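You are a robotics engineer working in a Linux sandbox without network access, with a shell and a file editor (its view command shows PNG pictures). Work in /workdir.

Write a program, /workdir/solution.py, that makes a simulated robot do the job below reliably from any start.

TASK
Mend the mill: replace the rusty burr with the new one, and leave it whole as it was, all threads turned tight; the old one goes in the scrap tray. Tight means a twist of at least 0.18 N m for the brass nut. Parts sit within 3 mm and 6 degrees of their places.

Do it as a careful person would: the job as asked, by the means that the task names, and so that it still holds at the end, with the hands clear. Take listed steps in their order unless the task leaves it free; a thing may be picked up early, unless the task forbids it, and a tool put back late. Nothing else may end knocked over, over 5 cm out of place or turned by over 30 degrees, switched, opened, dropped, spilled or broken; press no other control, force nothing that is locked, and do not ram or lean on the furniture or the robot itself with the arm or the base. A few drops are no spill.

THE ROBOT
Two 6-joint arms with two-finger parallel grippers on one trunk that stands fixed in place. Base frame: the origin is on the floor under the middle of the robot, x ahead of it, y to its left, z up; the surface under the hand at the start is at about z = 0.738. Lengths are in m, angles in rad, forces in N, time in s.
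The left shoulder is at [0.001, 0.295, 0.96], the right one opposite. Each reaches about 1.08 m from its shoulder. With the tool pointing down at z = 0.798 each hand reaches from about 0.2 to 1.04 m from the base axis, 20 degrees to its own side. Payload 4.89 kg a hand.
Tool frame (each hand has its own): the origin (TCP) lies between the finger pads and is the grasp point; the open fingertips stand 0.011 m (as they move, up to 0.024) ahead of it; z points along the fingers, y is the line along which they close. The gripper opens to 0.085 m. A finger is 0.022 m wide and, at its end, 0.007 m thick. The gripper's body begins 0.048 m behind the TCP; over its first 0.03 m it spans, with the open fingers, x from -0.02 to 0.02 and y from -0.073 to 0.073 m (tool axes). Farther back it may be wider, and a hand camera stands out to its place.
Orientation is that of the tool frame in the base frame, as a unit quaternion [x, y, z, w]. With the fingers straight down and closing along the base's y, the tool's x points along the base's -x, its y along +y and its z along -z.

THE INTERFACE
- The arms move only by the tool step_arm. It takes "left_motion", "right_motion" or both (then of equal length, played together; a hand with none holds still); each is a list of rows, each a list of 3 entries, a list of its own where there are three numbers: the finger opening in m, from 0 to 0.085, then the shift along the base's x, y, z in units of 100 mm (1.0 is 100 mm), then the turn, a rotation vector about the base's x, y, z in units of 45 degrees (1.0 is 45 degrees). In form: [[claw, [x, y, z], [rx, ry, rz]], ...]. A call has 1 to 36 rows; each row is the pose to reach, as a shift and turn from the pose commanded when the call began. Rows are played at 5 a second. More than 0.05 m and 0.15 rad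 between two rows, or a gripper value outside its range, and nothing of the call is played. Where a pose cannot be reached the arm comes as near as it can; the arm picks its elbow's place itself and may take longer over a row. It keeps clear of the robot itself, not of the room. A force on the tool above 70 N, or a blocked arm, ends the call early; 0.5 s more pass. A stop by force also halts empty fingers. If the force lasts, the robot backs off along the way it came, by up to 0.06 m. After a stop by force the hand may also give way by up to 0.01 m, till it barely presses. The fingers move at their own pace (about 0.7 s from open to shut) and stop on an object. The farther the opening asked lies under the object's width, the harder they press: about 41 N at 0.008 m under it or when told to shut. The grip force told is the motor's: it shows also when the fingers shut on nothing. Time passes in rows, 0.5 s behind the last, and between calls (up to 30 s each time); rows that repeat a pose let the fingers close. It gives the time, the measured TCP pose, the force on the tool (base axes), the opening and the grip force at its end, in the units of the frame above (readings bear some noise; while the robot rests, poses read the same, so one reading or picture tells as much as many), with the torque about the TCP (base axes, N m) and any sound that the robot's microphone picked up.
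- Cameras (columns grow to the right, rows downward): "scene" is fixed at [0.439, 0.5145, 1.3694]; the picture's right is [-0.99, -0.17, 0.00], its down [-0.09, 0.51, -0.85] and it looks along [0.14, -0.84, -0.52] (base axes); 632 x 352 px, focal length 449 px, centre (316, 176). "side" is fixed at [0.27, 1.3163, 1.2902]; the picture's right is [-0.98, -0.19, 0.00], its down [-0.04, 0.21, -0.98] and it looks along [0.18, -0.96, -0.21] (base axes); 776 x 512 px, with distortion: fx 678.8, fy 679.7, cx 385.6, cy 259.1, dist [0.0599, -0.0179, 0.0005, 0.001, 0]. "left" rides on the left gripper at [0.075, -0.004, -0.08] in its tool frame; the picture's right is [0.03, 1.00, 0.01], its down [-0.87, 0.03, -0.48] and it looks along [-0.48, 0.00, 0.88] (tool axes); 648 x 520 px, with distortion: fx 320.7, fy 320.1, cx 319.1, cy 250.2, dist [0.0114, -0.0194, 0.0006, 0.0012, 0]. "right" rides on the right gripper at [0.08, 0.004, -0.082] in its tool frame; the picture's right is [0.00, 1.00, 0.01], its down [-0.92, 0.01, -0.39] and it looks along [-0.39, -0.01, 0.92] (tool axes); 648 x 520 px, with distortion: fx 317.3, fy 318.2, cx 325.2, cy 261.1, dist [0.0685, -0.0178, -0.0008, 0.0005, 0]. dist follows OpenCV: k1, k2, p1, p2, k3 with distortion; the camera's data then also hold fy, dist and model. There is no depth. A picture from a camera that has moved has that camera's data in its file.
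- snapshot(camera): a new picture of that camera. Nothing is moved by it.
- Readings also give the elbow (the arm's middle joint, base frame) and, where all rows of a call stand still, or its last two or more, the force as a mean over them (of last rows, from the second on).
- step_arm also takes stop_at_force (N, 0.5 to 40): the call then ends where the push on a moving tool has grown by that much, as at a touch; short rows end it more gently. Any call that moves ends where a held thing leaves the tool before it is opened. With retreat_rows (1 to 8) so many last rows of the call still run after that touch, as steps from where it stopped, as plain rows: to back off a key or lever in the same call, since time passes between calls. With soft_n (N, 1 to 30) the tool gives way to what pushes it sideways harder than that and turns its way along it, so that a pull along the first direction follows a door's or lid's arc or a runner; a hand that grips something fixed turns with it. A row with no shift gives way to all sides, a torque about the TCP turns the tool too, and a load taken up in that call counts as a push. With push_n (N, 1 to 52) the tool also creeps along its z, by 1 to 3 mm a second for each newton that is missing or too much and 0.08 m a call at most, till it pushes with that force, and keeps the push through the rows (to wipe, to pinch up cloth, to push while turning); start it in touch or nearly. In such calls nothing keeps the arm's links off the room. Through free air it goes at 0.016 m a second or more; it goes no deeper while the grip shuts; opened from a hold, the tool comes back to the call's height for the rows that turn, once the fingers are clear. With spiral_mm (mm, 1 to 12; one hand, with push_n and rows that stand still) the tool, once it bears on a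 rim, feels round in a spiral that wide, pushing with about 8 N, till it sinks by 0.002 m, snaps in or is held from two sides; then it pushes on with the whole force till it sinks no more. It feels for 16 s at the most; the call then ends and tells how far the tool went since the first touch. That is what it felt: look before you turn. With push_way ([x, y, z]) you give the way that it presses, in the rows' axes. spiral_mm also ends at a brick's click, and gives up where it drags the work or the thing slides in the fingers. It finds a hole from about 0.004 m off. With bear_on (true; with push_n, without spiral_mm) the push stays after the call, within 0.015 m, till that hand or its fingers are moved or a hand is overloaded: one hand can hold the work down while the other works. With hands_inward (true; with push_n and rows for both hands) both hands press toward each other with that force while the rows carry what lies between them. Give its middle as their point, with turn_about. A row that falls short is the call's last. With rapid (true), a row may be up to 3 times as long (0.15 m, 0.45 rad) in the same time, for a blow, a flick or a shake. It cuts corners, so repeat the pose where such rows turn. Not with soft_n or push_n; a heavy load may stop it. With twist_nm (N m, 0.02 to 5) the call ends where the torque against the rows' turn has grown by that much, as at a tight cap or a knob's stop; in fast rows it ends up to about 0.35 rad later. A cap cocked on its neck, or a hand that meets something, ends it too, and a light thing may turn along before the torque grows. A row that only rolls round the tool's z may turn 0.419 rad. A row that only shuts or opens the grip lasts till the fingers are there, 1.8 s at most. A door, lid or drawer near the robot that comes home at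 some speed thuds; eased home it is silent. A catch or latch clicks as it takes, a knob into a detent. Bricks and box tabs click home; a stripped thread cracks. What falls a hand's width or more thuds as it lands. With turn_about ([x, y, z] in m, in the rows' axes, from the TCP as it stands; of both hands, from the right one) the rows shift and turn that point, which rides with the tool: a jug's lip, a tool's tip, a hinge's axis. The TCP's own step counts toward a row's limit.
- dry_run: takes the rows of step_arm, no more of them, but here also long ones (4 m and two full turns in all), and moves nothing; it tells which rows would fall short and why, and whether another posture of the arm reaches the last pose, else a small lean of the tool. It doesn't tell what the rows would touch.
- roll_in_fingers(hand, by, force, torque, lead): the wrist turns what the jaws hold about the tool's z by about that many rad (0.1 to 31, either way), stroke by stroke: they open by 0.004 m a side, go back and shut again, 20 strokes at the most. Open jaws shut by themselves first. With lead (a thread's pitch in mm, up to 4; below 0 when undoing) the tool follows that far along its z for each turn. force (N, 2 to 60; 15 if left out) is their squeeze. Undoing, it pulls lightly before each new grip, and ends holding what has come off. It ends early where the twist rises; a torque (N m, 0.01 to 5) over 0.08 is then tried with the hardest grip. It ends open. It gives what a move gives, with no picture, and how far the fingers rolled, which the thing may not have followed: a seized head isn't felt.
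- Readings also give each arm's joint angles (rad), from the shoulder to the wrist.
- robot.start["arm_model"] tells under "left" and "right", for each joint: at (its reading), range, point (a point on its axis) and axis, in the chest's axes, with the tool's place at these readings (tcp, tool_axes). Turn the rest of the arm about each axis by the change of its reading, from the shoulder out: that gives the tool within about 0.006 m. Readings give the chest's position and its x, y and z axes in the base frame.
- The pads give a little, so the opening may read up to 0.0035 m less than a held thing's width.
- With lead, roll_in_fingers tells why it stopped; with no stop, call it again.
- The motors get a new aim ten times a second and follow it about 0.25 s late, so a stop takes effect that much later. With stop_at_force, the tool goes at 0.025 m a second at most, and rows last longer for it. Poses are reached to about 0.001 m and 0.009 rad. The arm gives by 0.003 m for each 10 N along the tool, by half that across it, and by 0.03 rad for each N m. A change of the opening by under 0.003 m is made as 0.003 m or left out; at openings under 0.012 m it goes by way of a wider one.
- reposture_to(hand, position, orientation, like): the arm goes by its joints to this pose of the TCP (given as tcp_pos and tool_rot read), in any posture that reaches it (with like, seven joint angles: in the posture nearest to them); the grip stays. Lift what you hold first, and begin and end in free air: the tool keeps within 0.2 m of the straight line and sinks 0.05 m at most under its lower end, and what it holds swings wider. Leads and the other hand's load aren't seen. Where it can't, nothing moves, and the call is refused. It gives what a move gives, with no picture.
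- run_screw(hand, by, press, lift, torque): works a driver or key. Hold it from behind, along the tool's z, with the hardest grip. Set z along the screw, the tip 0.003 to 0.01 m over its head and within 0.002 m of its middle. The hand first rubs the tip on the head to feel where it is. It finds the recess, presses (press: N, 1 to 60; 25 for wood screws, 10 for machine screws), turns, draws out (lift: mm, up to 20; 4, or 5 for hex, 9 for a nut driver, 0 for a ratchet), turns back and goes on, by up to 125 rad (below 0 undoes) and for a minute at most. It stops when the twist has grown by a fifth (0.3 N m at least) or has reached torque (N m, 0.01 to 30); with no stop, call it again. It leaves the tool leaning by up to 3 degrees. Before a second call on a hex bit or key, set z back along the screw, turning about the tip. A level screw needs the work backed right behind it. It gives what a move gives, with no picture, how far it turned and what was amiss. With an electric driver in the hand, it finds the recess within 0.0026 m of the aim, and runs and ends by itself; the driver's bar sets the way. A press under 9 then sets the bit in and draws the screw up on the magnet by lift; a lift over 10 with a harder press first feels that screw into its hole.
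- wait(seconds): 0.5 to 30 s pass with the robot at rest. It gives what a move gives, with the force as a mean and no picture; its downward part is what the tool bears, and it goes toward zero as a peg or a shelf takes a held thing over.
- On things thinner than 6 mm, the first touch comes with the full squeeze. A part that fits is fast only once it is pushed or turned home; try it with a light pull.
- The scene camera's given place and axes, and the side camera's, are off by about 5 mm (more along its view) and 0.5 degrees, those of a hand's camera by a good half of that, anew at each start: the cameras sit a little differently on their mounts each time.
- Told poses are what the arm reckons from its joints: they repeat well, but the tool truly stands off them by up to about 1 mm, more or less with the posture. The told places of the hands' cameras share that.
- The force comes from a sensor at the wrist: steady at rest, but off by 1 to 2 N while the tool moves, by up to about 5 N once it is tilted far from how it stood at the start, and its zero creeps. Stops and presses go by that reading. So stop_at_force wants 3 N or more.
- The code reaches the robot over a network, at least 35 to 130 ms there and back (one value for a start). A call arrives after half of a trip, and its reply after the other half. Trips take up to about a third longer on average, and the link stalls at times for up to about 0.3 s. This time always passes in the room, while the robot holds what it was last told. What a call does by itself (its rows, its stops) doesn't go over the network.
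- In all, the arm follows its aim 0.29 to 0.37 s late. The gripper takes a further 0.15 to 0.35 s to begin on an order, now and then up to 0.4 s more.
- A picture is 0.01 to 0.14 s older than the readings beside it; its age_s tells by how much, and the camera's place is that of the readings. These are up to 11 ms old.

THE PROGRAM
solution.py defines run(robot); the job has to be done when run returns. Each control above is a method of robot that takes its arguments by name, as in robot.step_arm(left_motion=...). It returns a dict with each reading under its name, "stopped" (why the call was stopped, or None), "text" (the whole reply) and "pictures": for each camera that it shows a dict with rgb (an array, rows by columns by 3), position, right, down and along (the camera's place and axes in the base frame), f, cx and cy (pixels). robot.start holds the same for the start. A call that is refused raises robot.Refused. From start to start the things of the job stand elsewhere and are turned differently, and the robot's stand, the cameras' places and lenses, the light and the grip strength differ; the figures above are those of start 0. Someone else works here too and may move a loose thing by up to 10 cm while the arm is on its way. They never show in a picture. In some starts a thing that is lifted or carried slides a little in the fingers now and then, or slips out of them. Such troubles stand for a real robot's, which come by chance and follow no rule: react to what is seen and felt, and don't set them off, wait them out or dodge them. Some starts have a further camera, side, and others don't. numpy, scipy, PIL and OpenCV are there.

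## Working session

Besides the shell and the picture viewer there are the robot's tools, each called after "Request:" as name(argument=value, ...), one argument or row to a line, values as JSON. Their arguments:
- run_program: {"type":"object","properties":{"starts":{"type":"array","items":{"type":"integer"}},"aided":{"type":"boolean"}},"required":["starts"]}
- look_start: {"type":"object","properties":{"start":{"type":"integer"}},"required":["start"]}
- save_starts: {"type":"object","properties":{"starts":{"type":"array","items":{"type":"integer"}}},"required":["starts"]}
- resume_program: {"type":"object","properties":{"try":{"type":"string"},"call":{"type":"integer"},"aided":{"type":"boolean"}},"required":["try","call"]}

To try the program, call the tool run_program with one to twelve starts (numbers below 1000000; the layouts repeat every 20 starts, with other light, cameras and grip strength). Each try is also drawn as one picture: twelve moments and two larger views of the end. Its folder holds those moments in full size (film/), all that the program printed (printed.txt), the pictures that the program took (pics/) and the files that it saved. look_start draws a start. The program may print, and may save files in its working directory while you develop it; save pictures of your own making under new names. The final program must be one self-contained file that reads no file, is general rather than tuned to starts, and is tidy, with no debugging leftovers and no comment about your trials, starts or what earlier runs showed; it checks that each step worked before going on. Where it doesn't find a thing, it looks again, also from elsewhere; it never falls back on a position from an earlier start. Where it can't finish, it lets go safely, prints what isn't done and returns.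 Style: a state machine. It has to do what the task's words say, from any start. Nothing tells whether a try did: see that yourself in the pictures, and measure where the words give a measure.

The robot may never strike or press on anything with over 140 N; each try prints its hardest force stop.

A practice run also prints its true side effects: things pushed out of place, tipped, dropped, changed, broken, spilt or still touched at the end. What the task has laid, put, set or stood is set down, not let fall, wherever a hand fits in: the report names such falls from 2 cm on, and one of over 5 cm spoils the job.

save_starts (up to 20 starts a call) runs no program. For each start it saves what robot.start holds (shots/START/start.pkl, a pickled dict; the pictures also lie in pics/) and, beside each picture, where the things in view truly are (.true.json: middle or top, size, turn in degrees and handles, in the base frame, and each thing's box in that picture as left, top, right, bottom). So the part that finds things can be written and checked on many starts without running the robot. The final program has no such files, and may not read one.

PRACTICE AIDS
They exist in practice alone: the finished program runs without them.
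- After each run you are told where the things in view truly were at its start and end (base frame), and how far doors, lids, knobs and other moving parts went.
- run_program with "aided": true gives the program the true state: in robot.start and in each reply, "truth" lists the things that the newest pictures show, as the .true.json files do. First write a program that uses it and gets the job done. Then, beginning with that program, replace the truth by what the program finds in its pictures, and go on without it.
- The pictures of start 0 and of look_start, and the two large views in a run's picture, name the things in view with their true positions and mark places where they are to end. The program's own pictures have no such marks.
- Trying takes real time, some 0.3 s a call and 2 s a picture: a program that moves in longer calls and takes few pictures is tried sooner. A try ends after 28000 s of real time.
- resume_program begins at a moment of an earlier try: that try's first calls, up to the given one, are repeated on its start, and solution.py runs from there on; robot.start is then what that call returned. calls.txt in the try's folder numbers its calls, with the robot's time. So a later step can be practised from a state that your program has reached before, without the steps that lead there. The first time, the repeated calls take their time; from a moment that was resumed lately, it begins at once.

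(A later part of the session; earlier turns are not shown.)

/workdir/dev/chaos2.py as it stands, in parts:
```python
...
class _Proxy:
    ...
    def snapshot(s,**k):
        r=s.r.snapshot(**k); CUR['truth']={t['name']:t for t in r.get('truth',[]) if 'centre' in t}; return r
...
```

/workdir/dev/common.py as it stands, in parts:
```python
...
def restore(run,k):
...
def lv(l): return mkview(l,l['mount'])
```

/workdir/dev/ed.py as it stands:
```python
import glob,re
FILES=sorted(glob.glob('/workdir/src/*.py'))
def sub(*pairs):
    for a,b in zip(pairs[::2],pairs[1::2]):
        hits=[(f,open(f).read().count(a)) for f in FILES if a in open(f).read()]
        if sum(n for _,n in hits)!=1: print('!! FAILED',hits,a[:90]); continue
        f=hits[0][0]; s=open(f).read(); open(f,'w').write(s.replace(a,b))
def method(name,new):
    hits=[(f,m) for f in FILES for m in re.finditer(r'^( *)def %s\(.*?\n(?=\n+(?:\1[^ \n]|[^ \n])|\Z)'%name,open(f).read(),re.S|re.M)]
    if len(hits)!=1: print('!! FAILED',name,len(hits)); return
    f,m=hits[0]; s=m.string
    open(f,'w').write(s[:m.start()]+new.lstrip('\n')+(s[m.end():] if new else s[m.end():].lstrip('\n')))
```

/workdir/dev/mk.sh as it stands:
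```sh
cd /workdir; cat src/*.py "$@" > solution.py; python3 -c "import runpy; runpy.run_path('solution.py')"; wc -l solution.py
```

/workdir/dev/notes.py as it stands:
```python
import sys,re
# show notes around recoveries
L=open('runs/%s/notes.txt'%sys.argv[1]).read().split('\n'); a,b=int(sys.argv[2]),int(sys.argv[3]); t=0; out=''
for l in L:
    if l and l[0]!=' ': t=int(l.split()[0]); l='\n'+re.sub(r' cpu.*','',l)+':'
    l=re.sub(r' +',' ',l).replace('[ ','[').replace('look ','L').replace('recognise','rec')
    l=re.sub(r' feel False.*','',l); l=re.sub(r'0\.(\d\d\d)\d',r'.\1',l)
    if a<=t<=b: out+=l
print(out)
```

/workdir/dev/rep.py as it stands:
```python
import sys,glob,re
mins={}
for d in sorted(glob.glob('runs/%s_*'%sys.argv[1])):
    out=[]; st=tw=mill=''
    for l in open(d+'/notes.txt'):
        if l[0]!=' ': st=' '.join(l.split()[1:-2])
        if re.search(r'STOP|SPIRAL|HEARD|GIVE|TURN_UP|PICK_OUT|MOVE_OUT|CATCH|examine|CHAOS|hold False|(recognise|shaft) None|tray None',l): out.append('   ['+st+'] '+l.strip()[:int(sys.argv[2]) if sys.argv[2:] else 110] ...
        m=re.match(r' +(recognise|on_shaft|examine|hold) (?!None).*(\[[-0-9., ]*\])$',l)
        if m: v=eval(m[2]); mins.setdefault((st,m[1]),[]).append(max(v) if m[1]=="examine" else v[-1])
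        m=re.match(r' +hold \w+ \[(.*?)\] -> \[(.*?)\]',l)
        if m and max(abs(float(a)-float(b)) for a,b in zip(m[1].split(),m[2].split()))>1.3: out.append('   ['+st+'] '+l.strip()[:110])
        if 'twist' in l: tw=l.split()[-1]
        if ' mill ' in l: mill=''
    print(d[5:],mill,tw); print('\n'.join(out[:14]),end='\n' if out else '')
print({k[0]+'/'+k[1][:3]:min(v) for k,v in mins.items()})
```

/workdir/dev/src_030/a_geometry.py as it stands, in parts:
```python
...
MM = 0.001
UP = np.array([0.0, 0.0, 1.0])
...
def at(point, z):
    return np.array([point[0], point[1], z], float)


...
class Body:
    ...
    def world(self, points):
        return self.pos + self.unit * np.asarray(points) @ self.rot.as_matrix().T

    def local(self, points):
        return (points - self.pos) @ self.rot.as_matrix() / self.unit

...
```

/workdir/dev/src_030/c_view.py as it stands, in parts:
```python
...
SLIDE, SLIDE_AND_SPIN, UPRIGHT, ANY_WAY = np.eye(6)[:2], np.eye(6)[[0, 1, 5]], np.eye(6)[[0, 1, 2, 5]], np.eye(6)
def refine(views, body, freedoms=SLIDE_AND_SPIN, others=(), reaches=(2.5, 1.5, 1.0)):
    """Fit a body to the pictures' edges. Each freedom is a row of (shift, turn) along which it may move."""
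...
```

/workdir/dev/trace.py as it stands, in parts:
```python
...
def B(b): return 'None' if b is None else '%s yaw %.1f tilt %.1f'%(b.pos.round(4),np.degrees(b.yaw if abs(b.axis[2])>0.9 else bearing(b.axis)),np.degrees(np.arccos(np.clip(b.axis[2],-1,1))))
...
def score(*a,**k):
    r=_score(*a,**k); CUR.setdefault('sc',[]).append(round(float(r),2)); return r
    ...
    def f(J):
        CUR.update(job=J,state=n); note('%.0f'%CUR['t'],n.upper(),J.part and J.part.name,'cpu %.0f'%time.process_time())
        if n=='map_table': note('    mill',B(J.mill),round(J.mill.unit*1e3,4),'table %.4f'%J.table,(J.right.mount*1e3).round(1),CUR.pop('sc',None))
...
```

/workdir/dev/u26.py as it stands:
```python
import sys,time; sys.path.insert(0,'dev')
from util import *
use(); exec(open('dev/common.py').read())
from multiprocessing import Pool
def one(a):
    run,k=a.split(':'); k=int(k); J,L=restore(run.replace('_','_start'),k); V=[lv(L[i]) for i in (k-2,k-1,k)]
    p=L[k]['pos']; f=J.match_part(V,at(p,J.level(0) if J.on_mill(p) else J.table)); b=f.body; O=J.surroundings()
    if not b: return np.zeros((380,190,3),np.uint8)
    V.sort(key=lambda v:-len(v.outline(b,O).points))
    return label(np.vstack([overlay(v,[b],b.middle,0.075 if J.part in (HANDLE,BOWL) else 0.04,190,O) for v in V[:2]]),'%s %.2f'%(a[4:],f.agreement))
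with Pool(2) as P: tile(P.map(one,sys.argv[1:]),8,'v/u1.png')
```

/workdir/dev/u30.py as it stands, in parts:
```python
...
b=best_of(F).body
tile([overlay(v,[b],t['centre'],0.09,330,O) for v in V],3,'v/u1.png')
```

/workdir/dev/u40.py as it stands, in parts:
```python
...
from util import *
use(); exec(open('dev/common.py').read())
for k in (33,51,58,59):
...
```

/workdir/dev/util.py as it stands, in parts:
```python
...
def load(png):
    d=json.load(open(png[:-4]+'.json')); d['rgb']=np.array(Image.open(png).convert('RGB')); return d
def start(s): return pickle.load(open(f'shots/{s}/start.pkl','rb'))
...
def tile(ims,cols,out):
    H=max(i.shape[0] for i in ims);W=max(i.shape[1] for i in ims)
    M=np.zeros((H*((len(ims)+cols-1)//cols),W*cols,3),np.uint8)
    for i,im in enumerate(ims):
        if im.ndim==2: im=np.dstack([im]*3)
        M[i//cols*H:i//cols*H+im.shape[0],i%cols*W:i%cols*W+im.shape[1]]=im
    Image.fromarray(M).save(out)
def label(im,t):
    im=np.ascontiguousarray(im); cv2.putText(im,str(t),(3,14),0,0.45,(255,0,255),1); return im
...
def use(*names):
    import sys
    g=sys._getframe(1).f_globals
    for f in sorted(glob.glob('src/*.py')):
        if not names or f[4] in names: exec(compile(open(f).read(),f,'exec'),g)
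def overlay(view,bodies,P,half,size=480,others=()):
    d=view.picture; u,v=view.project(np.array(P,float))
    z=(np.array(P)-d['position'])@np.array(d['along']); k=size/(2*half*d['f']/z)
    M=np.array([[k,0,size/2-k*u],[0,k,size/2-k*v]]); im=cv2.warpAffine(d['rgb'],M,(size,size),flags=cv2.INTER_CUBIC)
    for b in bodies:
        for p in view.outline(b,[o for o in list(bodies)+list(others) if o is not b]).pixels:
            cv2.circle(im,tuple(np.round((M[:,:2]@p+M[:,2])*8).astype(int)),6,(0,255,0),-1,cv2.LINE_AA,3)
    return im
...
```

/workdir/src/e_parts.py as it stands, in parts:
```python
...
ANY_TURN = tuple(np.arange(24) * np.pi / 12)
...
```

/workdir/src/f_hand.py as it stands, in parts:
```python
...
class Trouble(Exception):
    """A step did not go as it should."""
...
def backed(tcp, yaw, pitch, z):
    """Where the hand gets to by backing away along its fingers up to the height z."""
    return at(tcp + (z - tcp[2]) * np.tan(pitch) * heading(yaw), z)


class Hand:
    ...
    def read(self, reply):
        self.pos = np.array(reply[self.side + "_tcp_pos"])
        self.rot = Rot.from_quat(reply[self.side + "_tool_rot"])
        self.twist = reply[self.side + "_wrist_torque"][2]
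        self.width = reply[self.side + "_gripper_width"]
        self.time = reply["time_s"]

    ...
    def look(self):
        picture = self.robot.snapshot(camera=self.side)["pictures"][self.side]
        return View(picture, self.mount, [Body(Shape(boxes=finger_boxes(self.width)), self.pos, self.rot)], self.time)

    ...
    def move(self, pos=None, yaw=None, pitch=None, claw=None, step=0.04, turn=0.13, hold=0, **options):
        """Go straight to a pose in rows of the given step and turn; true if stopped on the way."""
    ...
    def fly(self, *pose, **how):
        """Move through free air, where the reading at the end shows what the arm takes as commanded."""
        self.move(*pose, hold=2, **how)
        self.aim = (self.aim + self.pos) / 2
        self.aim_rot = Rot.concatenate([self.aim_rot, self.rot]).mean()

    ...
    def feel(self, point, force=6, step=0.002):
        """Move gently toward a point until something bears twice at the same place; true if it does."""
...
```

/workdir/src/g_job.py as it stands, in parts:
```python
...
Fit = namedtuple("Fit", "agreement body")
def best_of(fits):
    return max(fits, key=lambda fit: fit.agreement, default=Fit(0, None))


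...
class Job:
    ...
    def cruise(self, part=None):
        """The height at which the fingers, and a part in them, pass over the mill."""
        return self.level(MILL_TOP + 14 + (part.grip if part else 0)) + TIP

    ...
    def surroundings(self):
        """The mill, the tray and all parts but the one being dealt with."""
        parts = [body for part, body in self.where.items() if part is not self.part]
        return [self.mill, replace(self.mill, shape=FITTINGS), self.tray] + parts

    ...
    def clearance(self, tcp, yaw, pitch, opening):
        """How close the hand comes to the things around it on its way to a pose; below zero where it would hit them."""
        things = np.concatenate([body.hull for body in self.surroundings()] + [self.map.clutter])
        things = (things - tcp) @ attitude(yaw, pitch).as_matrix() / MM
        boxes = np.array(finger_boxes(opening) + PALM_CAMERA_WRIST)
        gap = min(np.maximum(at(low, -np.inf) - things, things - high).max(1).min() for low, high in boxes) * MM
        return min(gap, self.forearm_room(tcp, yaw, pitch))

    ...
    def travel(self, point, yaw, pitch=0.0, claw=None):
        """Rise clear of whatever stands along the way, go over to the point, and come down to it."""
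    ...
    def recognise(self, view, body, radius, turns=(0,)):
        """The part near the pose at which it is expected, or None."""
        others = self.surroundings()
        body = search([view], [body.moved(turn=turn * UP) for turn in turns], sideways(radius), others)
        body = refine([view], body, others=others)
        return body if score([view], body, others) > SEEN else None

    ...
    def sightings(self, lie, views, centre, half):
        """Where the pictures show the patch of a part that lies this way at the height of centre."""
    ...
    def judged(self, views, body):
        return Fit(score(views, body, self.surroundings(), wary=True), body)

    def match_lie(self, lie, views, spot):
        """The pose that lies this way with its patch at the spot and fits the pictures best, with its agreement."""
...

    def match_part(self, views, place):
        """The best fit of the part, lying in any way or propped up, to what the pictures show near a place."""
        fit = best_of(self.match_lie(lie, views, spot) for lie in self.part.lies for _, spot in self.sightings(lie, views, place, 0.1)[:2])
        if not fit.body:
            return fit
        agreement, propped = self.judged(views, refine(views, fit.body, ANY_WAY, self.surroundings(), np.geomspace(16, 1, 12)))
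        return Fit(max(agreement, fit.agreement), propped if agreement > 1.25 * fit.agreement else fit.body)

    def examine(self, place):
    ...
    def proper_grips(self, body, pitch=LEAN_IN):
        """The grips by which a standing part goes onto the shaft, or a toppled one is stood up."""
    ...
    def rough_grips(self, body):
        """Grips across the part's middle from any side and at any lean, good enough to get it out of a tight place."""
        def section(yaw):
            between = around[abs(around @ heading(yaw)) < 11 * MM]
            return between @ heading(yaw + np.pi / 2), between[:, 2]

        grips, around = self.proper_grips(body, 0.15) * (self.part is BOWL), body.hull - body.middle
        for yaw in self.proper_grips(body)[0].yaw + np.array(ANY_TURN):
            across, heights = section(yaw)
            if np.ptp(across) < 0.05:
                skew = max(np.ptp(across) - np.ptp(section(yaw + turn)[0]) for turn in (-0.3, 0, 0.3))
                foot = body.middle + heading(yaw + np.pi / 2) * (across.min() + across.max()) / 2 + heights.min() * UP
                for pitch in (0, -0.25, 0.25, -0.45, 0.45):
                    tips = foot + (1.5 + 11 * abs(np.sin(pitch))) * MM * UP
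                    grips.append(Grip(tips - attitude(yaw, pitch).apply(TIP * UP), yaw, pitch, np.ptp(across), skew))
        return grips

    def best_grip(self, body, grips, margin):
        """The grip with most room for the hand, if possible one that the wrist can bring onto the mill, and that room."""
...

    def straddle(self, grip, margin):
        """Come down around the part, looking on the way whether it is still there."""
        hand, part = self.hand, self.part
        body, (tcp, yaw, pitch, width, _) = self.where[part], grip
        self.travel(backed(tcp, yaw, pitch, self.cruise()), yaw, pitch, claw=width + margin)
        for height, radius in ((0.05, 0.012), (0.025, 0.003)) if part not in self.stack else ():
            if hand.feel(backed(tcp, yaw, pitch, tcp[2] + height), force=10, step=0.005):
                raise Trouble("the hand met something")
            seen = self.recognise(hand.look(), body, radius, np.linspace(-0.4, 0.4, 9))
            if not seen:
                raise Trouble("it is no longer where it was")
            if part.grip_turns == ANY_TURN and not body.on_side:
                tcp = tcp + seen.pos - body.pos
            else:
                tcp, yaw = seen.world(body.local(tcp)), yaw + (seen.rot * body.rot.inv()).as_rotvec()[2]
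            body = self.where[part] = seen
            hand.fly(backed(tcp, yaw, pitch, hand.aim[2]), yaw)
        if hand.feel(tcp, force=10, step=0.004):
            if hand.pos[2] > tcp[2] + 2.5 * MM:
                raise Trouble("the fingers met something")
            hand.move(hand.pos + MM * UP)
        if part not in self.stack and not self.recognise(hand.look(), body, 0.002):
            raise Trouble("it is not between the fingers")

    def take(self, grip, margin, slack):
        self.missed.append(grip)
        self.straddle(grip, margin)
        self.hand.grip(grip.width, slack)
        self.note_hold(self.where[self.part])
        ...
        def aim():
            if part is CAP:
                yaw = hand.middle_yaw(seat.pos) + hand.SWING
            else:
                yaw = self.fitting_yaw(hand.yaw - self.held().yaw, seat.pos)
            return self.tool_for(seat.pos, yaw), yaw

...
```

Request:
run_program(
  starts=[152,153,154,155,156,157,158,159,160,161,162,163],
)

```text
start 152: the program ran to its end; ended at 549 s after 267 calls; force stops 0; side effects: none; picture: runs/038_start152/film.png
truly, at the start (base frame, m): new burr middle [0.618, 0.198, 0.762], turned 9.0 degrees; hopper middle [0.538, -0.007, 0.851], turned -95.0 degrees; iron crank middle [0.534, -0.051, 0.901], turned -95.0 degrees; brass nut middle [0.538, -0.007, 0.909], turned 154.0 degrees; rusty burr middle [0.538, -0.007, 0.836], turned -95.0 degrees; scrap tray top [0.539, -0.31, 0.747], turned -102.0 degrees; leaflet middle [0.835, -0.007, 0.871], turned -93.0 degrees; scrap tray middle [0.539, -0.31, 0.757], turned -102.0 degrees; coffee bean bag middle [0.925, 0.3, 0.845], turned -53.0 degrees
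truly, at the end (base frame, m): new burr middle [0.538, -0.007, 0.836], turned 26.0 degrees; hopper middle [0.538, -0.007, 0.851], turned -95.0 degrees; iron crank middle [0.534, -0.05, 0.903], turned -95.0 degrees; brass nut middle [0.538, -0.007, 0.907], turned 45.0 degrees; rusty burr middle [0.54, -0.311, 0.765], turned -123.0 degrees; scrap tray top [0.539, -0.31, 0.747], turned -102.0 degrees; scrap tray middle [0.539, -0.31, 0.757], turned -102.0 degrees
The mill is mended and the rusty burr is in the scrap tray.

start 153: the program ran to its end; ended at 619 s after 299 calls; force stops 0; side effects: none; picture: runs/038_start153/film.png
truly, at the start (base frame, m): new burr middle [0.533, 0.006, 0.754], turned -105.0 degrees; hopper middle [0.559, -0.108, 0.844], turned -94.0 degrees; iron crank middle [0.555, -0.152, 0.894], turned -94.0 degrees; brass nut middle [0.559, -0.108, 0.902], turned -142.0 degrees; rusty burr middle [0.559, -0.108, 0.829], turned -94.0 degrees; scrap tray top [0.569, -0.392, 0.74], turned -78.0 degrees
truly, at the end (base frame, m): new burr middle [0.559, -0.108, 0.829], turned 26.0 degrees; hopper middle [0.559, -0.108, 0.844], turned -95.0 degrees; iron crank middle [0.555, -0.151, 0.896], turned -95.0 degrees; brass nut middle [0.559, -0.108, 0.9], turned -165.0 degrees; rusty burr middle [0.571, -0.393, 0.758], turned -132.0 degrees; scrap tray top [0.569, -0.392, 0.74], turned -78.0 degrees; scrap tray middle [0.569, -0.392, 0.75], turned -78.0 degrees
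The mill is mended and the rusty burr is in the scrap tray.

start 154: the program ran to its end; ended at 732 s after 355 calls; force stops 0; side effects: none; picture: runs/038_start154/film.png
truly, at the start (base frame, m): new burr middle [0.607, 0.269, 0.754], turned 178.0 degrees; hopper middle [0.62, 0.104, 0.842], turned -81.0 degrees; iron crank middle [0.627, 0.062, 0.894], turned -81.0 degrees; brass nut middle [0.62, 0.104, 0.897], turned -81.0 degrees; rusty burr middle [0.62, 0.104, 0.827], turned -81.0 degrees; scrap tray top [0.714, -0.196, 0.74], turned -99.0 degrees
truly, at the end (base frame, m): new burr middle [0.62, 0.104, 0.827], turned 159.0 degrees; hopper middle [0.62, 0.104, 0.842], turned -81.0 degrees; iron crank middle [0.627, 0.062, 0.894], turned -81.0 degrees; brass nut middle [0.62, 0.104, 0.897], turned 148.0 degrees; rusty burr middle [0.715, -0.196, 0.757], turned -112.0 degrees; scrap tray top [0.714, -0.196, 0.74], turned -99.0 degrees
The mill is mended and the rusty burr is in the scrap tray.

start 155: the program ran to its end; ended at 666 s after 324 calls; force stops 0; side effects: none; picture: runs/038_start155/film.png
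truly, at the start (base frame, m): new burr middle [0.725, 0.32, 0.753], turned 158.0 degrees; hopper middle [0.638, 0.057, 0.84], turned -88.0 degrees; iron crank middle [0.639, 0.014, 0.889], turned -88.0 degrees; brass nut middle [0.638, 0.057, 0.897], turned -22.0 degrees; rusty burr middle [0.638, 0.057, 0.825], turned -88.0 degrees; scrap tray top [0.697, -0.222, 0.739], turned -87.0 degrees; scrap tray middle [0.697, -0.222, 0.749], turned -87.0 degrees
truly, at the end (base frame, m): new burr middle [0.638, 0.057, 0.825], turned 151.0 degrees; hopper middle [0.638, 0.057, 0.84], turned -88.0 degrees; iron crank middle [0.639, 0.015, 0.891], turned -89.0 degrees; brass nut middle [0.638, 0.057, 0.894], turned 75.0 degrees; rusty burr middle [0.7, -0.222, 0.757], turned -114.0 degrees; scrap tray top [0.697, -0.222, 0.739], turned -87.0 degrees
The mill is mended and the rusty burr is in the scrap tray.

start 156: the program ran to its end; ended at 660 s after 319 calls; force stops 0; side effects: none; picture: runs/038_start156/film.png
truly, at the start (base frame, m): new burr middle [0.501, -0.05, 0.76], turned 7.0 degrees; hopper middle [0.569, -0.207, 0.848], turned -103.0 degrees; iron crank middle [0.559, -0.248, 0.898], turned -103.0 degrees; brass nut middle [0.569, -0.207, 0.902], turned -103.0 degrees; rusty burr middle [0.569, -0.207, 0.833], turned -103.0 degrees; scrap tray top [0.532, -0.507, 0.747], turned -100.0 degrees; scrap tray middle [0.532, -0.507, 0.758], turned -100.0 degrees
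truly, at the end (base frame, m): new burr middle [0.569, -0.207, 0.833], turned 17.0 degrees; hopper middle [0.569, -0.207, 0.848], turned -104.0 degrees; iron crank middle [0.559, -0.248, 0.898], turned -103.0 degrees; brass nut middle [0.569, -0.207, 0.902], turned 173.0 degrees; rusty burr middle [0.535, -0.508, 0.765], turned -132.0 degrees; scrap tray top [0.532, -0.507, 0.747], turned -100.0 degrees; scrap tray middle [0.532, -0.507, 0.758], turned -100.0 degrees
The mill is mended and the rusty burr is in the scrap tray.

start 157: the program ran to its end; ended at 651 s after 312 calls; force stops 0; side effects: none; picture: runs/038_start157/film.png
truly, at the start (base frame, m): new burr middle [0.577, 0.004, 0.748], turned -136.0 degrees; hopper middle [0.546, -0.114, 0.839], turned -101.0 degrees; iron crank middle [0.538, -0.157, 0.892], turned -101.0 degrees; brass nut middle [0.546, -0.114, 0.895], turned -101.0 degrees; rusty burr middle [0.546, -0.114, 0.824], turned -101.0 degrees; scrap tray top [0.562, -0.403, 0.734], turned -121.0 degrees; scrap tray middle [0.562, -0.403, 0.744], turned -121.0 degrees; leaflet middle [0.768, -0.06, 0.873], turned -111.0 degrees
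truly, at the end (base frame, m): new burr middle [0.547, -0.114, 0.824], turned -40.0 degrees; hopper middle [0.547, -0.114, 0.839], turned -101.0 degrees; iron crank middle [0.538, -0.157, 0.892], turned -101.0 degrees; brass nut middle [0.546, -0.114, 0.895], turned 20.0 degrees; rusty burr middle [0.563, -0.404, 0.752], turned -134.0 degrees; scrap tray top [0.562, -0.403, 0.734], turned -121.0 degrees; scrap tray middle [0.562, -0.403, 0.744], turned -121.0 degrees
pick, rusty burr: it slipped out of the fingers
The mill is mended and the rusty burr is in the scrap tray.

start 158: the program ran to its end; ended at 692 s after 317 calls; force stops 0; side effects: none; picture: runs/038_start158/film.png
truly, at the start (base frame, m): new burr middle [0.626, 0.076, 0.752], turned -96.0 degrees; hopper middle [0.532, -0.09, 0.84], turned -89.0 degrees; iron crank middle [0.533, -0.133, 0.889], turned -89.0 degrees; brass nut middle [0.532, -0.09, 0.895], turned -22.0 degrees; rusty burr middle [0.532, -0.09, 0.825], turned -89.0 degrees; scrap tray top [0.576, -0.365, 0.738], turned -108.0 degrees; scrap tray middle [0.576, -0.365, 0.748], turned -108.0 degrees; leaflet middle [0.844, -0.137, 0.874], turned -79.0 degrees
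truly, at the end (base frame, m): new burr middle [0.532, -0.09, 0.825], turned -89.0 degrees; hopper middle [0.532, -0.09, 0.84], turned -89.0 degrees; iron crank middle [0.533, -0.132, 0.891], turned -89.0 degrees; brass nut middle [0.532, -0.09, 0.894], turned -68.0 degrees; rusty burr middle [0.578, -0.365, 0.756], turned -114.0 degrees; scrap tray top [0.576, -0.365, 0.738], turned -108.0 degrees; scrap tray middle [0.576, -0.365, 0.748], turned -108.0 degrees
pick, crank: it is no longer where it was
The mill is mended and the rusty burr is in the scrap tray.

start 159: the program ran to its end; ended at 699 s after 338 calls; force stops 0; side effects: none; picture: runs/038_start159/film.png
truly, at the start (base frame, m): new burr middle [0.605, 0.199, 0.762], turned -152.0 degrees; hopper middle [0.657, 0.052, 0.851], turned -79.0 degrees; iron crank middle [0.665, 0.009, 0.903], turned -79.0 degrees; brass nut middle [0.657, 0.052, 0.907], turned -79.0 degrees; rusty burr middle [0.657, 0.052, 0.836], turned -79.0 degrees; scrap tray top [0.747, -0.233, 0.747], turned -87.0 degrees; scrap tray middle [0.747, -0.233, 0.757], turned -87.0 degrees
truly, at the end (base frame, m): new burr middle [0.657, 0.052, 0.836], turned -139.0 degrees; hopper middle [0.657, 0.052, 0.851], turned -79.0 degrees; iron crank middle [0.665, 0.009, 0.903], turned -79.0 degrees; brass nut middle [0.657, 0.052, 0.907], turned 18.0 degrees; rusty burr middle [0.749, -0.233, 0.766], turned -101.0 degrees; scrap tray top [0.747, -0.233, 0.747], turned -87.0 degrees
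pick, hopper: it is no longer where it was
fit, brass nut: it slipped out of the fingers
The mill is mended and the rusty burr is in the scrap tray.

start 160: the program ran to its end; ended at 618 s after 303 calls; force stops 0; side effects: none; picture: runs/038_start160/film.png
truly, at the start (base frame, m): new burr middle [0.679, -0.006, 0.756], turned 97.0 degrees; hopper middle [0.587, -0.115, 0.845], turned -105.0 degrees; iron crank middle [0.577, -0.157, 0.896], turned -105.0 degrees; brass nut middle [0.587, -0.115, 0.9], turned -105.0 degrees; rusty burr middle [0.587, -0.115, 0.83], turned -105.0 degrees; scrap tray top [0.544, -0.423, 0.742], turned -89.0 degrees; scrap tray middle [0.544, -0.423, 0.752], turned -89.0 degrees; coffee bean bag middle [0.839, -0.71, 0.84], turned -54.0 degrees; leaflet middle [0.832, -0.236, 0.88], turned -108.0 degrees
truly, at the end (base frame, m): new burr middle [0.588, -0.116, 0.83], turned 75.0 degrees; hopper middle [0.588, -0.116, 0.845], turned -104.0 degrees; iron crank middle [0.576, -0.157, 0.896], turned -105.0 degrees; brass nut middle [0.587, -0.115, 0.9], turned 159.0 degrees; rusty burr middle [0.546, -0.423, 0.76], turned -136.0 degrees; scrap tray top [0.544, -0.423, 0.742], turned -89.0 degrees; scrap tray middle [0.544, -0.423, 0.752], turned -89.0 degrees
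The mill is mended and the rusty burr is in the scrap tray.

start 161: the program ran to its end; ended at 805 s after 398 calls; force stops 0; side effects: none; picture: runs/038_start161/film.png
truly, at the start (base frame, m): new burr middle [0.702, 0.249, 0.765], turned -160.0 degrees; hopper middle [0.645, 0.004, 0.858], turned -88.0 degrees; iron crank middle [0.647, -0.04, 0.911], turned -88.0 degrees; brass nut middle [0.645, 0.004, 0.915], turned -88.0 degrees; rusty burr middle [0.645, 0.004, 0.842], turned -88.0 degrees; scrap tray top [0.698, -0.274, 0.751], turned -103.0 degrees
truly, at the end (base frame, m): new burr middle [0.645, 0.004, 0.842], turned 152.0 degrees; hopper middle [0.645, 0.005, 0.858], turned -88.0 degrees; iron crank middle [0.646, -0.04, 0.911], turned -88.0 degrees; brass nut middle [0.645, 0.004, 0.915], turned -51.0 degrees; rusty burr middle [0.7, -0.273, 0.769], turned 135.0 degrees; scrap tray top [0.698, -0.274, 0.751], turned -103.0 degrees
pick, hopper: it slipped out of the fingers
scrap, rusty burr: it slipped out of the fingers
fit, new burr: it slipped out of the fingers
The mill is mended and the rusty burr is in the scrap tray.

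start 162: the program ran to its end; ended at 1437 s after 688 calls; force stops 0; side effects: none; picture: runs/038_start162/film.png
truly, at the start (base frame, m): new burr middle [0.523, 0.098, 0.759], turned 69.0 degrees; hopper middle [0.516, -0.125, 0.85], turned -96.0 degrees; iron crank middle [0.511, -0.17, 0.902], turned -96.0 degrees; brass nut middle [0.516, -0.125, 0.91], turned -28.0 degrees; rusty burr middle [0.516, -0.125, 0.835], turned -96.0 degrees; scrap tray top [0.524, -0.439, 0.744], turned -76.0 degrees
truly, at the end (base frame, m): new burr middle [0.516, -0.125, 0.835], turned 25.0 degrees; hopper middle [0.516, -0.125, 0.85], turned -96.0 degrees; iron crank middle [0.511, -0.17, 0.902], turned -96.0 degrees; brass nut middle [0.569, -0.043, 0.751], turned -132.0 degrees; rusty burr middle [0.526, -0.441, 0.762], turned -139.0 degrees; scrap tray top [0.524, -0.439, 0.744], turned -76.0 degrees; scrap tray middle [0.524, -0.439, 0.753], turned -76.0 degrees
pick, new burr: it is no longer where it was
fit, new burr: it slipped out of the fingers
fit, brass nut: it slipped out of the fingers
fit, brass nut: it slipped out of the fingers
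pick, brass nut: the fingers met something
move_out, brass nut: it slipped out of the fingers
pick_out, brass nut: the fingers met something
pick_out, brass nut: it is not between the fingers
pick_out, brass nut: the fingers met something
pick_out, brass nut: it is not between the fingers
pick_out, brass nut: it is not between the fingers
pick_out, brass nut: it is no longer where it was
pick_out, brass nut: the fingers met something
pick_out, brass nut: it is not between the fingers
pick_out, brass nut: the fingers met something
pick_out, brass nut: it is no longer where it was
Not finished: the brass nut is not on the mill; the nut has not been tightened.

start 163: the program ran to its end; ended at 767 s after 372 calls; force stops 0; side effects: none; picture: runs/038_start163/film.png
truly, at the start (base frame, m): new burr middle [0.473, 0.137, 0.763], turned 53.0 degrees; hopper middle [0.542, -0.047, 0.852], turned -91.0 degrees; iron crank middle [0.542, -0.09, 0.903], turned -91.0 degrees; brass nut middle [0.542, -0.047, 0.907], turned -91.0 degrees; rusty burr middle [0.542, -0.047, 0.837], turned -91.0 degrees; scrap tray top [0.596, -0.335, 0.75], turned -108.0 degrees; scrap tray middle [0.596, -0.335, 0.761], turned -108.0 degrees; leaflet middle [0.858, -0.172, 0.882], turned -82.0 degrees
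truly, at the end (base frame, m): new burr middle [0.543, -0.047, 0.837], turned 30.0 degrees; hopper middle [0.543, -0.047, 0.852], turned -91.0 degrees; iron crank middle [0.541, -0.09, 0.903], turned -91.0 degrees; brass nut middle [0.542, -0.047, 0.907], turned 129.0 degrees; rusty burr middle [0.598, -0.335, 0.768], turned -130.0 degrees; scrap tray top [0.596, -0.335, 0.75], turned -108.0 degrees; scrap tray middle [0.596, -0.335, 0.761], turned -108.0 degrees
park, hopper: it slipped out of the fingers
fit, brass nut: it slipped out of the fingers
The mill is mended and the rusty burr is in the scrap tray.
```

```bash
cd /workdir && python3 dev/notes.py 038_start162 640 1100 | cut -c1-330; python3 dev/rep.py 038 | grep "^038" | tr '\n' ' '
```

```text
652 FIT crank: L71 hold True [0. -0.1 30.6] -> [0. -0.5 30.6] [.516 -.125 .921] yaw -96.0 tilt 0.0 [0.56, 0.03]
667 CHECK_FIT crank: L72 on_shaft [.515 -.125 .884] yaw -95.7 tilt 3.1 [0.53]
668 PICK brass nut: grip [.638 .036 .767] yaw 5 pitch 0.00 w 25.4 room 30.0  L73 rec [.638 .036 .739] yaw 159.6 tilt 0.0 [0.79] L74 rec [.638 .036 .739] yaw -179.4 tilt 0.0 [0.76] L75 rec [.638 .036 .739] yaw -150.8 tilt 0.0 [0.65] width .025
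690 FIT brass nut: HEARD thud 691.9 STOP 691.9 [.637 .035 .965] w .012 claw .012 stopped in row 8 (right hand): the held thing left the tool; the comma
692 RECOVER brass nut:
696 FIND_PART brass nut: L76 L77 L78 L79 examine [.641 .035 .739] yaw -0.1 tilt 0.0 [0.68, 0.31, 0.31, 0.48, 0.68]
714 PICK brass nut: grip [.641 .035 .767] yaw 9 pitch 0.00 w 25.4 room 30.0  L80 rec [.641 .035 .739] yaw -90.4 tilt 0.0 [0.77] L81 rec [.641 .035 .739] yaw -61.0 tilt 0.0 [0.76] L82 rec [.641 .035 .739] yaw -29.9 tilt 0.0 [0.68] width .025
737 FIT brass nut: HEARD thud 739.6 STOP 739.6 [.640 .035 .965] w .012 claw .012 stopped in row 8 (right hand): the held thing left the tool; the comma
740 RECOVER brass nut:
743 FIND_PART brass nut: L83 L84 L85 L86 examine [.547 -.029 .739] yaw 28.8 tilt 0.0 [0.6, -0.04, 0.33, -0.08, 0.39, -0.03, 0.49, -0.08, 0.62]
762 PICK brass nut: grip [.547 -.029 .767] yaw -96 pitch 0.00 w 25.4 room 3.8  L87 rec [.547 -.029 .739] yaw -100.2 tilt 0.0 [0.7] L88 rec [.548 -0.029 .739] yaw -122.7 tilt 0.0 [0.67] feel True [0.7 -0.1 19.8] [-0.2, 0.7, 1.6]
788 RECOVER brass nut:
794 FIND_PART brass nut: L89 L90 L91 L92 examine [.547 -.029 .739] yaw 27.9 tilt 0.0 [0.63, -0.04, 0.36, -0.11, 0.42, -0.04, 0.52, -0.08, 0.65]
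815 PICK brass nut: grip [.547 -.029 .767] yaw -96 pitch 0.00 w 25.4 room -0.1 
815 PICK_OUT brass nut: grip [.546 -.023 .767] yaw -81 pitch -0.25 w 24.8 room 4.7 ROUGH L93 rec [.548 -.029 .739] yaw -95.9 tilt 0.0 [0.65] L94 rec [.548 -.028 .739] yaw -95.9 tilt 0.0 [0.58] L95 rec [.548 -.029 .739] yaw -95.8 tilt 0.0 [0.49] width .024
844 MOVE_OUT brass nut: turning at [.555 .074 .739] -0.44 gap 0.047 STOP 847.9 [.541 .006 .884] w .006 claw .006 stopped in row 6 (right hand): the held thing left the tool; the comma
848 RECOVER brass nut:
853 FIND_PART brass nut: L96 L97 L98 L99 examine [.568 -.043 .739] yaw 0.4 tilt 0.0 [0.44, 0.33, 0.38, 0.51]
873 PICK brass nut: grip [.568 -.043 .767] yaw -111 pitch 0.00 w 25.4 room -2.0 
873 PICK_OUT brass nut: grip [.568 -.043 .765] yaw -111 pitch 0.00 w 24.8 room -2.0 ROUGH L100 rec [.568 -.041 .739] yaw -92.5 tilt 0.0 [0.42] L101 rec [0.569 -.043 .739] yaw -145.3 tilt 0.0 [0.37] feel True [0.7 0.7 22. ] [-0.4, 1.9, 2.5]
901 RECOVER brass nut:
906 FIND_PART brass nut: L102 L103 L104 L105 examine [.568 -.043 .739] yaw 2.2 tilt 0.0 [0.42, 0.32, 0.36, 0.25, 0.48, 0.18, 0.43, 0.02, 0.42, 0.25, 0.39, 0.08, 0.47, 0.32, 0.45, -0.03]
928 PICK brass nut: grip [.568 -.043 .767] yaw -111 pitch 0.00 w 25.4 room -5.4 
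928 PICK_OUT brass nut: grip [.570 -.038 .767] yaw -111 pitch -0.25 w 24.8 room 1.8 ROUGH L106 rec [.569 -.041 .739] yaw -50.5 tilt 0.0 [0.35] L107 rec [.568 -.040 .739] yaw -29.2 tilt 0.0 [0.32] L108 rec None [0.2]
957 RECOVER brass nut:
963 FIND_PART brass nut: L109 L110 L111 L112 examine [.568 -.043 .739] yaw -4.2 tilt 0.0 [0.43, 0.32, 0.38, 0.33, 0.5, 0.31, 0.42, 0.47, 0.43, 0.39, 0.38, -0.02, 0.47, 0.29, 0.42, 0.18]
984 PICK brass nut: grip [.568 -.043 .767] yaw -111 pitch 0.00 w 25.4 room -5.1 
984 PICK_OUT brass nut: grip [.568 -.043 .765] yaw -111 pitch 0.00 w 24.8 room -5.1 ROUGH L113 rec [.569 -.041 .739] yaw -87.4 tilt 0.0 [0.43] L114 rec [.569 -.043 .739] yaw -84.2 tilt 0.0 [0.41] feel True [0.1 0.4 21.9] [-0.5, 0.3, 0.0]
1014 RECOVER brass nut:
1020 FIND_PART brass nut: L115 L116 L117 L118 examine [.568 -.043 .739] yaw -21.5 tilt 0.0 [0.43, 0.21, 0.36, 0.48]
1041 PICK brass nut: grip [.568 -.043 .767] yaw -81 pitch 0.00 w 25.4 room -8.0 
1041 PICK_OUT brass nut: grip [.567 -.037 .767] yaw -81 pitch -0.25 w 24.8 room -0.6 ROUGH L119 rec [.567 -0.041 .739] yaw -88.9 tilt 0.0 [0.38] L120 rec [.567 -.040 .739] yaw -82.8 tilt 0.0 [0.32] L121 rec None [0.25]
1067 RECOVER brass nut:
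1074 FIND_PART brass nut: L122 L123 L124 L125 examine [.568 -.043 .739] yaw -9.1 tilt 0.0 [0.42, 0.35, 0.37, 0.37, 0.49, 0.38, 0.43, 0.28, 0.42, 0.23, 0.4, -0.02, 0.42, 0.4, 0.44, 0.45]
1094 PICK brass nut: grip [.568 -.043 .767] yaw -111 pitch 0.00 w 25.4 room -7.9 
1094 PICK_OUT brass nut: grip [.570 -0.038 .767] yaw -111 pitch -0.25 w 24.8 room -1.1 ROUGH L126 rec [.568 -.041 .739] yaw -76.9 tilt 0.0 [0.35] L127 rec [.568 -0.041 .739] yaw -65.9 tilt 0.0 [0.31] L128 rec None [0.2]
038_start152  0.37 038_start153  0.37 038_start154  0.39 038_start155  0.34 038_start156  0.38 038_start157  0.41 038_start158  0.33 038_start159  0.34 038_start160  0.51 038_start161  0.38 038_start162   038_start163  0.48 
```

```bash
cd /workdir && cat > dev/u41.py <<'E'
import sys,time; sys.path.insert(0,'dev')
from util import *
use(); exec(open('dev/common.py').read())
run,ks=sys.argv[1].split(':'); ims=[]; raw=[]
for k in map(int,ks.split(',')):
    J,L=restore(run.replace('_','_start'),k); v=lv(L[k]); b=J.where[J.part]; O=J.surroundings()
    ims.append(label(overlay(v,[b],b.middle,0.05,230,O),'%d %.2f'%(k,score([v],b,O)))); raw.append(overlay(v,[],b.middle,0.05,230,O))
tile(raw+ims,len(ims),'v/u1.png')
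E
python3 dev/u41.py 038_162:88,95,101,106,107,108
```

```text
(no output)
```

View /workdir/v/u1.png

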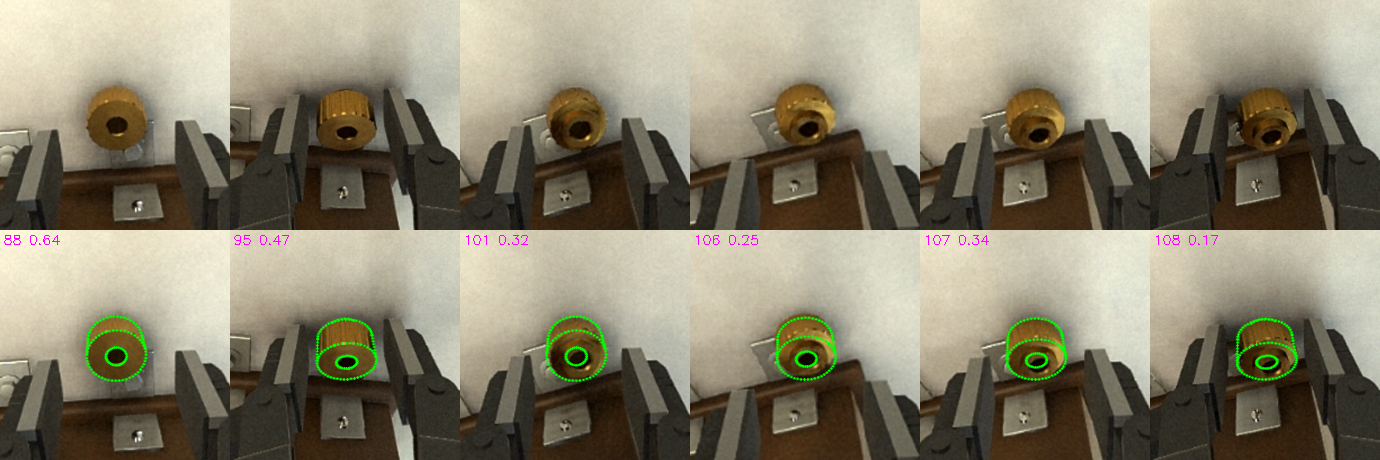

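```bash
cd /workdir/dev && python3 - <<'E'
from ed import *
method('match_part','''    def match_part(self, views, place):
        """The best fit of the part, lying in any way or propped up, to what the pictures show near a place."""
        fits = [self.match_lie(lie, views, spot) for lie in self.part.lies for _, spot in self.sightings(lie, views, place, 0.1)[:2]]
        propped = best_of(self.judged(views, refine(views, fit.body, ANY_WAY, self.surroundings(), np.geomspace(16, 1, 12)))
                          for fit in sorted(fits, key=lambda fit: fit.agreement)[-2:])
        flat = best_of(fits)
        return propped if propped.agreement > 1.25 * flat.agreement else Fit(best_of([flat, propped]).agreement, flat.body)
''')
method('straddle','''    def straddle(self, grip, margin):
        """Come down around the part, looking on the way whether it is still there. After two misses it is felt for anyway."""
        def still_there(radius, turns):
            seen = self.recognise(hand.look(), body, radius, turns)
            if not seen and len(self.missed) < 3:
                raise Trouble("it is no longer where it was")
            return seen or body

        hand, part = self.hand, self.part
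        body, (tcp, yaw, pitch, width, _) = self.where[part], grip
        self.travel(backed(tcp, yaw, pitch, self.cruise()), yaw, pitch, claw=width + margin)
        for height, radius in ((0.05, 0.012), (0.025, 0.003)) if part not in self.stack else ():
            if hand.feel(backed(tcp, yaw, pitch, tcp[2] + height), force=10, step=0.005):
                raise Trouble("the hand met something")
            seen = still_there(radius, np.linspace(-0.4, 0.4, 9))
            if part.grip_turns == ANY_TURN and not body.on_side:
                tcp = tcp + seen.pos - body.pos
            else:
                tcp, yaw = seen.world(body.local(tcp)), yaw + (seen.rot * body.rot.inv()).as_rotvec()[2]
            body = self.where[part] = seen
            hand.fly(backed(tcp, yaw, pitch, hand.aim[2]), yaw)
        if hand.feel(tcp, force=10, step=0.004):
            if hand.pos[2] > tcp[2] + 2.5 * MM:
                raise Trouble("the fingers met something")
            hand.move(hand.pos + MM * UP)
        if part not in self.stack:
            still_there(0.002, [0])
''')
sub("tips = foot + (1.5 + 11 * abs(np.sin(pitch))) * MM * UP","tips = foot + (np.clip(0.25 * np.ptp(heights), 1.5 * MM, 5 * MM) + 11 * MM * abs(np.sin(pitch))) * UP")
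sub('''        gap = min(np.maximum(at(low, -np.inf) - things, things - high).max(1).min() for low, high in boxes) * MM''',
'''        gap = min(np.maximum(at(low, -np.inf) - things, (things - high) * (1, 1, 5)).max(1).min() for low, high in boxes) * MM''')
sub('''        """How close the hand comes to the things around it on its way to a pose; below zero where it would hit them."""''',
'''        """How close the hand comes to things on its way to a pose; below zero where it would hit them. Room ahead counts more."""''')
E
cd .. && sh dev/mk.sh dev/trace.py && python3 dev/u26.py 038_162:99 038_162:105 038_162:112 038_162:86 038_162:79 && cat > dev/u42.py <<'E'
import sys,time; sys.path.insert(0,'dev')
from util import *
use(); exec(open('dev/common.py').read())
for k in (86,99):
    J,L=restore('038_start162',k); V=[lv(L[i]) for i in (k-2,k-1,k)]; f=J.match_part(V,at(L[k]['pos'],J.table)); b=f.body; print(f.agreement,B(b),J.mill.local(b.middle),np.degrees(J.mill.yaw))
    for gs,m in ((J.proper_grips(b),0.018),(J.rough_grips(b),0.01)):
        print(J.best_grip(b,gs,m))
E
python3 dev/u42.py; rm -f notes.txt
```

```text
1587 solution.pyTraceback (most recent call last):
  File "/workdir/dev/u42.py", line 5, in <module>
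    J,L=restore('038_start162',k); V=[lv(L[i]) for i in (k-2,k-1,k)]; f=J.match_part(V,at(L[k]['pos'],J.table)); b=f.body; print(f.agreement,B(b),J.mill.local(b.middle),np.degrees(J.mill.yaw))
                                                                                                                                             ^
NameError: name 'B' is not defined. Did you mean: 'b'?
```

View /workdir/v/u1.png

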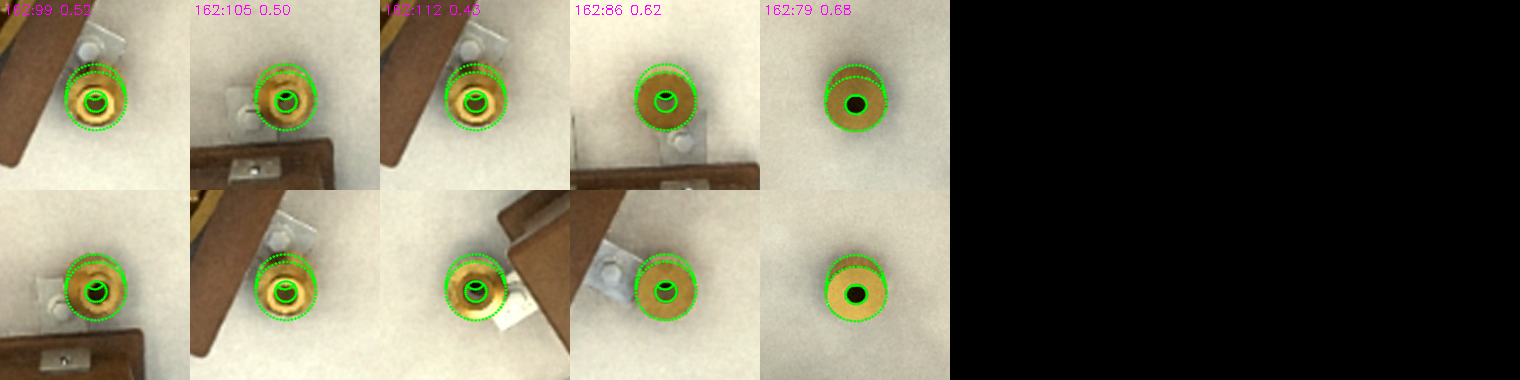

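```bash
cd /workdir && sed -i 's/B(b),//' dev/u42.py && python3 dev/u42.py; python3 dev/mkres.py 038_start162 96 find_part
```

```text
0.6189191750581167 [-95.232  21.577 -65.5  ] -95.82628071039757
(Grip(tcp=array([ 0.548, -0.029,  0.767]), yaw=np.float64(-1.6037629491174559), pitch=0, width=np.float64(0.025405283911162226), skew=0), np.float64(0.00462768708728375))
(Grip(tcp=array([ 0.548, -0.029,  0.768]), yaw=np.float64(-1.6037629491174559), pitch=0, width=np.float64(0.02478020693909674), skew=np.float64(3.348329303132572e-05)), np.float64(0.006454594489625034))
0.518923462641132 [-83.869  42.73  -65.5  ] -95.82628071039757
(Grip(tcp=array([ 0.568, -0.043,  0.767]), yaw=np.float64(-1.8365546437168248), pitch=0, width=np.float64(0.025405283911162226), skew=0), np.float64(0.0003877057133611785))
(Grip(tcp=array([ 0.57 , -0.038,  0.77 ]), yaw=np.float64(-1.8365546437168254), pitch=-0.25, width=np.float64(0.024784283827635187), skew=np.float64(4.19794246358518e-05)), np.float64(0.013948738091575017))
1601 solution.py
call 418 857.9
```

```bash
cd /workdir && awk '$2>780 && $2<792' runs/038_start162/calls.txt; cp solution.py /tmp/sol_res162.py; cat > solution.py <<'E'
import numpy as np, cv2
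def run(robot):
    print(robot.start['right_tcp_pos'],robot.start['right_force'],robot.start['right_wrist_torque'])
    r=robot.step_arm(right_motion=[[robot.start['right_gripper_width'],[0,0,-0.01*min(i,5)],[0,0,0]] for i in range(1,9)])
    print(r['right_tcp_pos'],r['right_force'],r['right_wrist_torque'])
    for c in ('scene','side','right'):
        try: robot.snapshot(camera=c)
        except Exception as e: print(e)
E
```

```text
376 781.2 s step_arm
377 781.3 s snapshot
378 782.8 s step_arm
379 784.5 s step_arm
380 784.5 s snapshot
381 785.9 s step_arm
382 787.3 s step_arm
383 788.5 s step_arm
384 789.7 s step_arm
385 791.4 s step_arm
```

Request:
resume_program(
  try="038_start162",
  call=383,
)

```text
start 162: the program ran to its end; ended at 791 s after 4 calls; force stops 0; side effects: mill hopper is still touched; picture: runs/039_start162/film.png
truly, at the start (base frame, m): new burr middle [0.523, 0.098, 0.759], turned 69.0 degrees; hopper middle [0.516, -0.125, 0.85], turned -96.0 degrees; iron crank middle [0.511, -0.17, 0.902], turned -96.0 degrees; brass nut middle [0.516, -0.125, 0.91], turned -28.0 degrees; rusty burr middle [0.516, -0.125, 0.835], turned -96.0 degrees; scrap tray top [0.524, -0.439, 0.744], turned -76.0 degrees
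truly, at the end (base frame, m): new burr middle [0.516, -0.125, 0.835], turned 25.0 degrees; hopper middle [0.516, -0.124, 0.85], turned -95.0 degrees; iron crank middle [0.511, -0.17, 0.902], turned -96.0 degrees; brass nut middle [0.548, -0.029, 0.749], turned 177.0 degrees; rusty burr middle [0.526, -0.441, 0.762], turned -139.0 degrees; scrap tray top [0.524, -0.439, 0.744], turned -76.0 degrees; leaflet middle [0.844, -0.225, 0.874], turned -98.0 degrees; scrap tray middle [0.524, -0.439, 0.753], turned -76.0 degrees; coffee bean bag middle [0.95, 0.159, 0.839], turned -105.0 degrees
[0.5489, -0.029, 0.7869] [-0.2, 0.7, 1.6] [-0.17, -0.02, 0.04]
[0.5485, -0.029, 0.7867] [-2.1, -1.5, 11.9] [-0.48, 0.01, 0.0]
```

```bash
cd /workdir && ls runs/039_start162/pics runs/039_start162/film | head -30; python3 - <<'E'
import cv2,glob,numpy as np,json
out=[]
for f in sorted(glob.glob('runs/039_start162/pics/*_s*.png'))[-2:]:
    im=cv2.imread(f); c=json.load(open(f[:-4]+'.json')); p=np.array([0.54,-0.06,0.87])-c['position']; u=c['cx']+c['f']*(p@c['right'])/(p@c['along']); v=c['cy']+c['f']*(p@c['down'])/(p@c['along'])
    out.append(cv2.resize(cv2.getRectSubPix(im,(170,190),(u,v)),None,fx=3,fy=3,interpolation=cv2.INTER_CUBIC))
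cv2.imwrite('v/u1.png',np.hstack(out))
E
```

```text
runs/039_start162/film:
00_0s.png
01_39s.png
02_68s.png
03_106s.png
04_152s.png
05_192s.png
06_272s.png
07_343s.png
08_479s.png
09_665s.png
10_740s.png
11_791s.png

runs/039_start162/pics:
437_scene.json
437_scene.png
438_side.json
438_side.png
439_right.json
439_right.png
```

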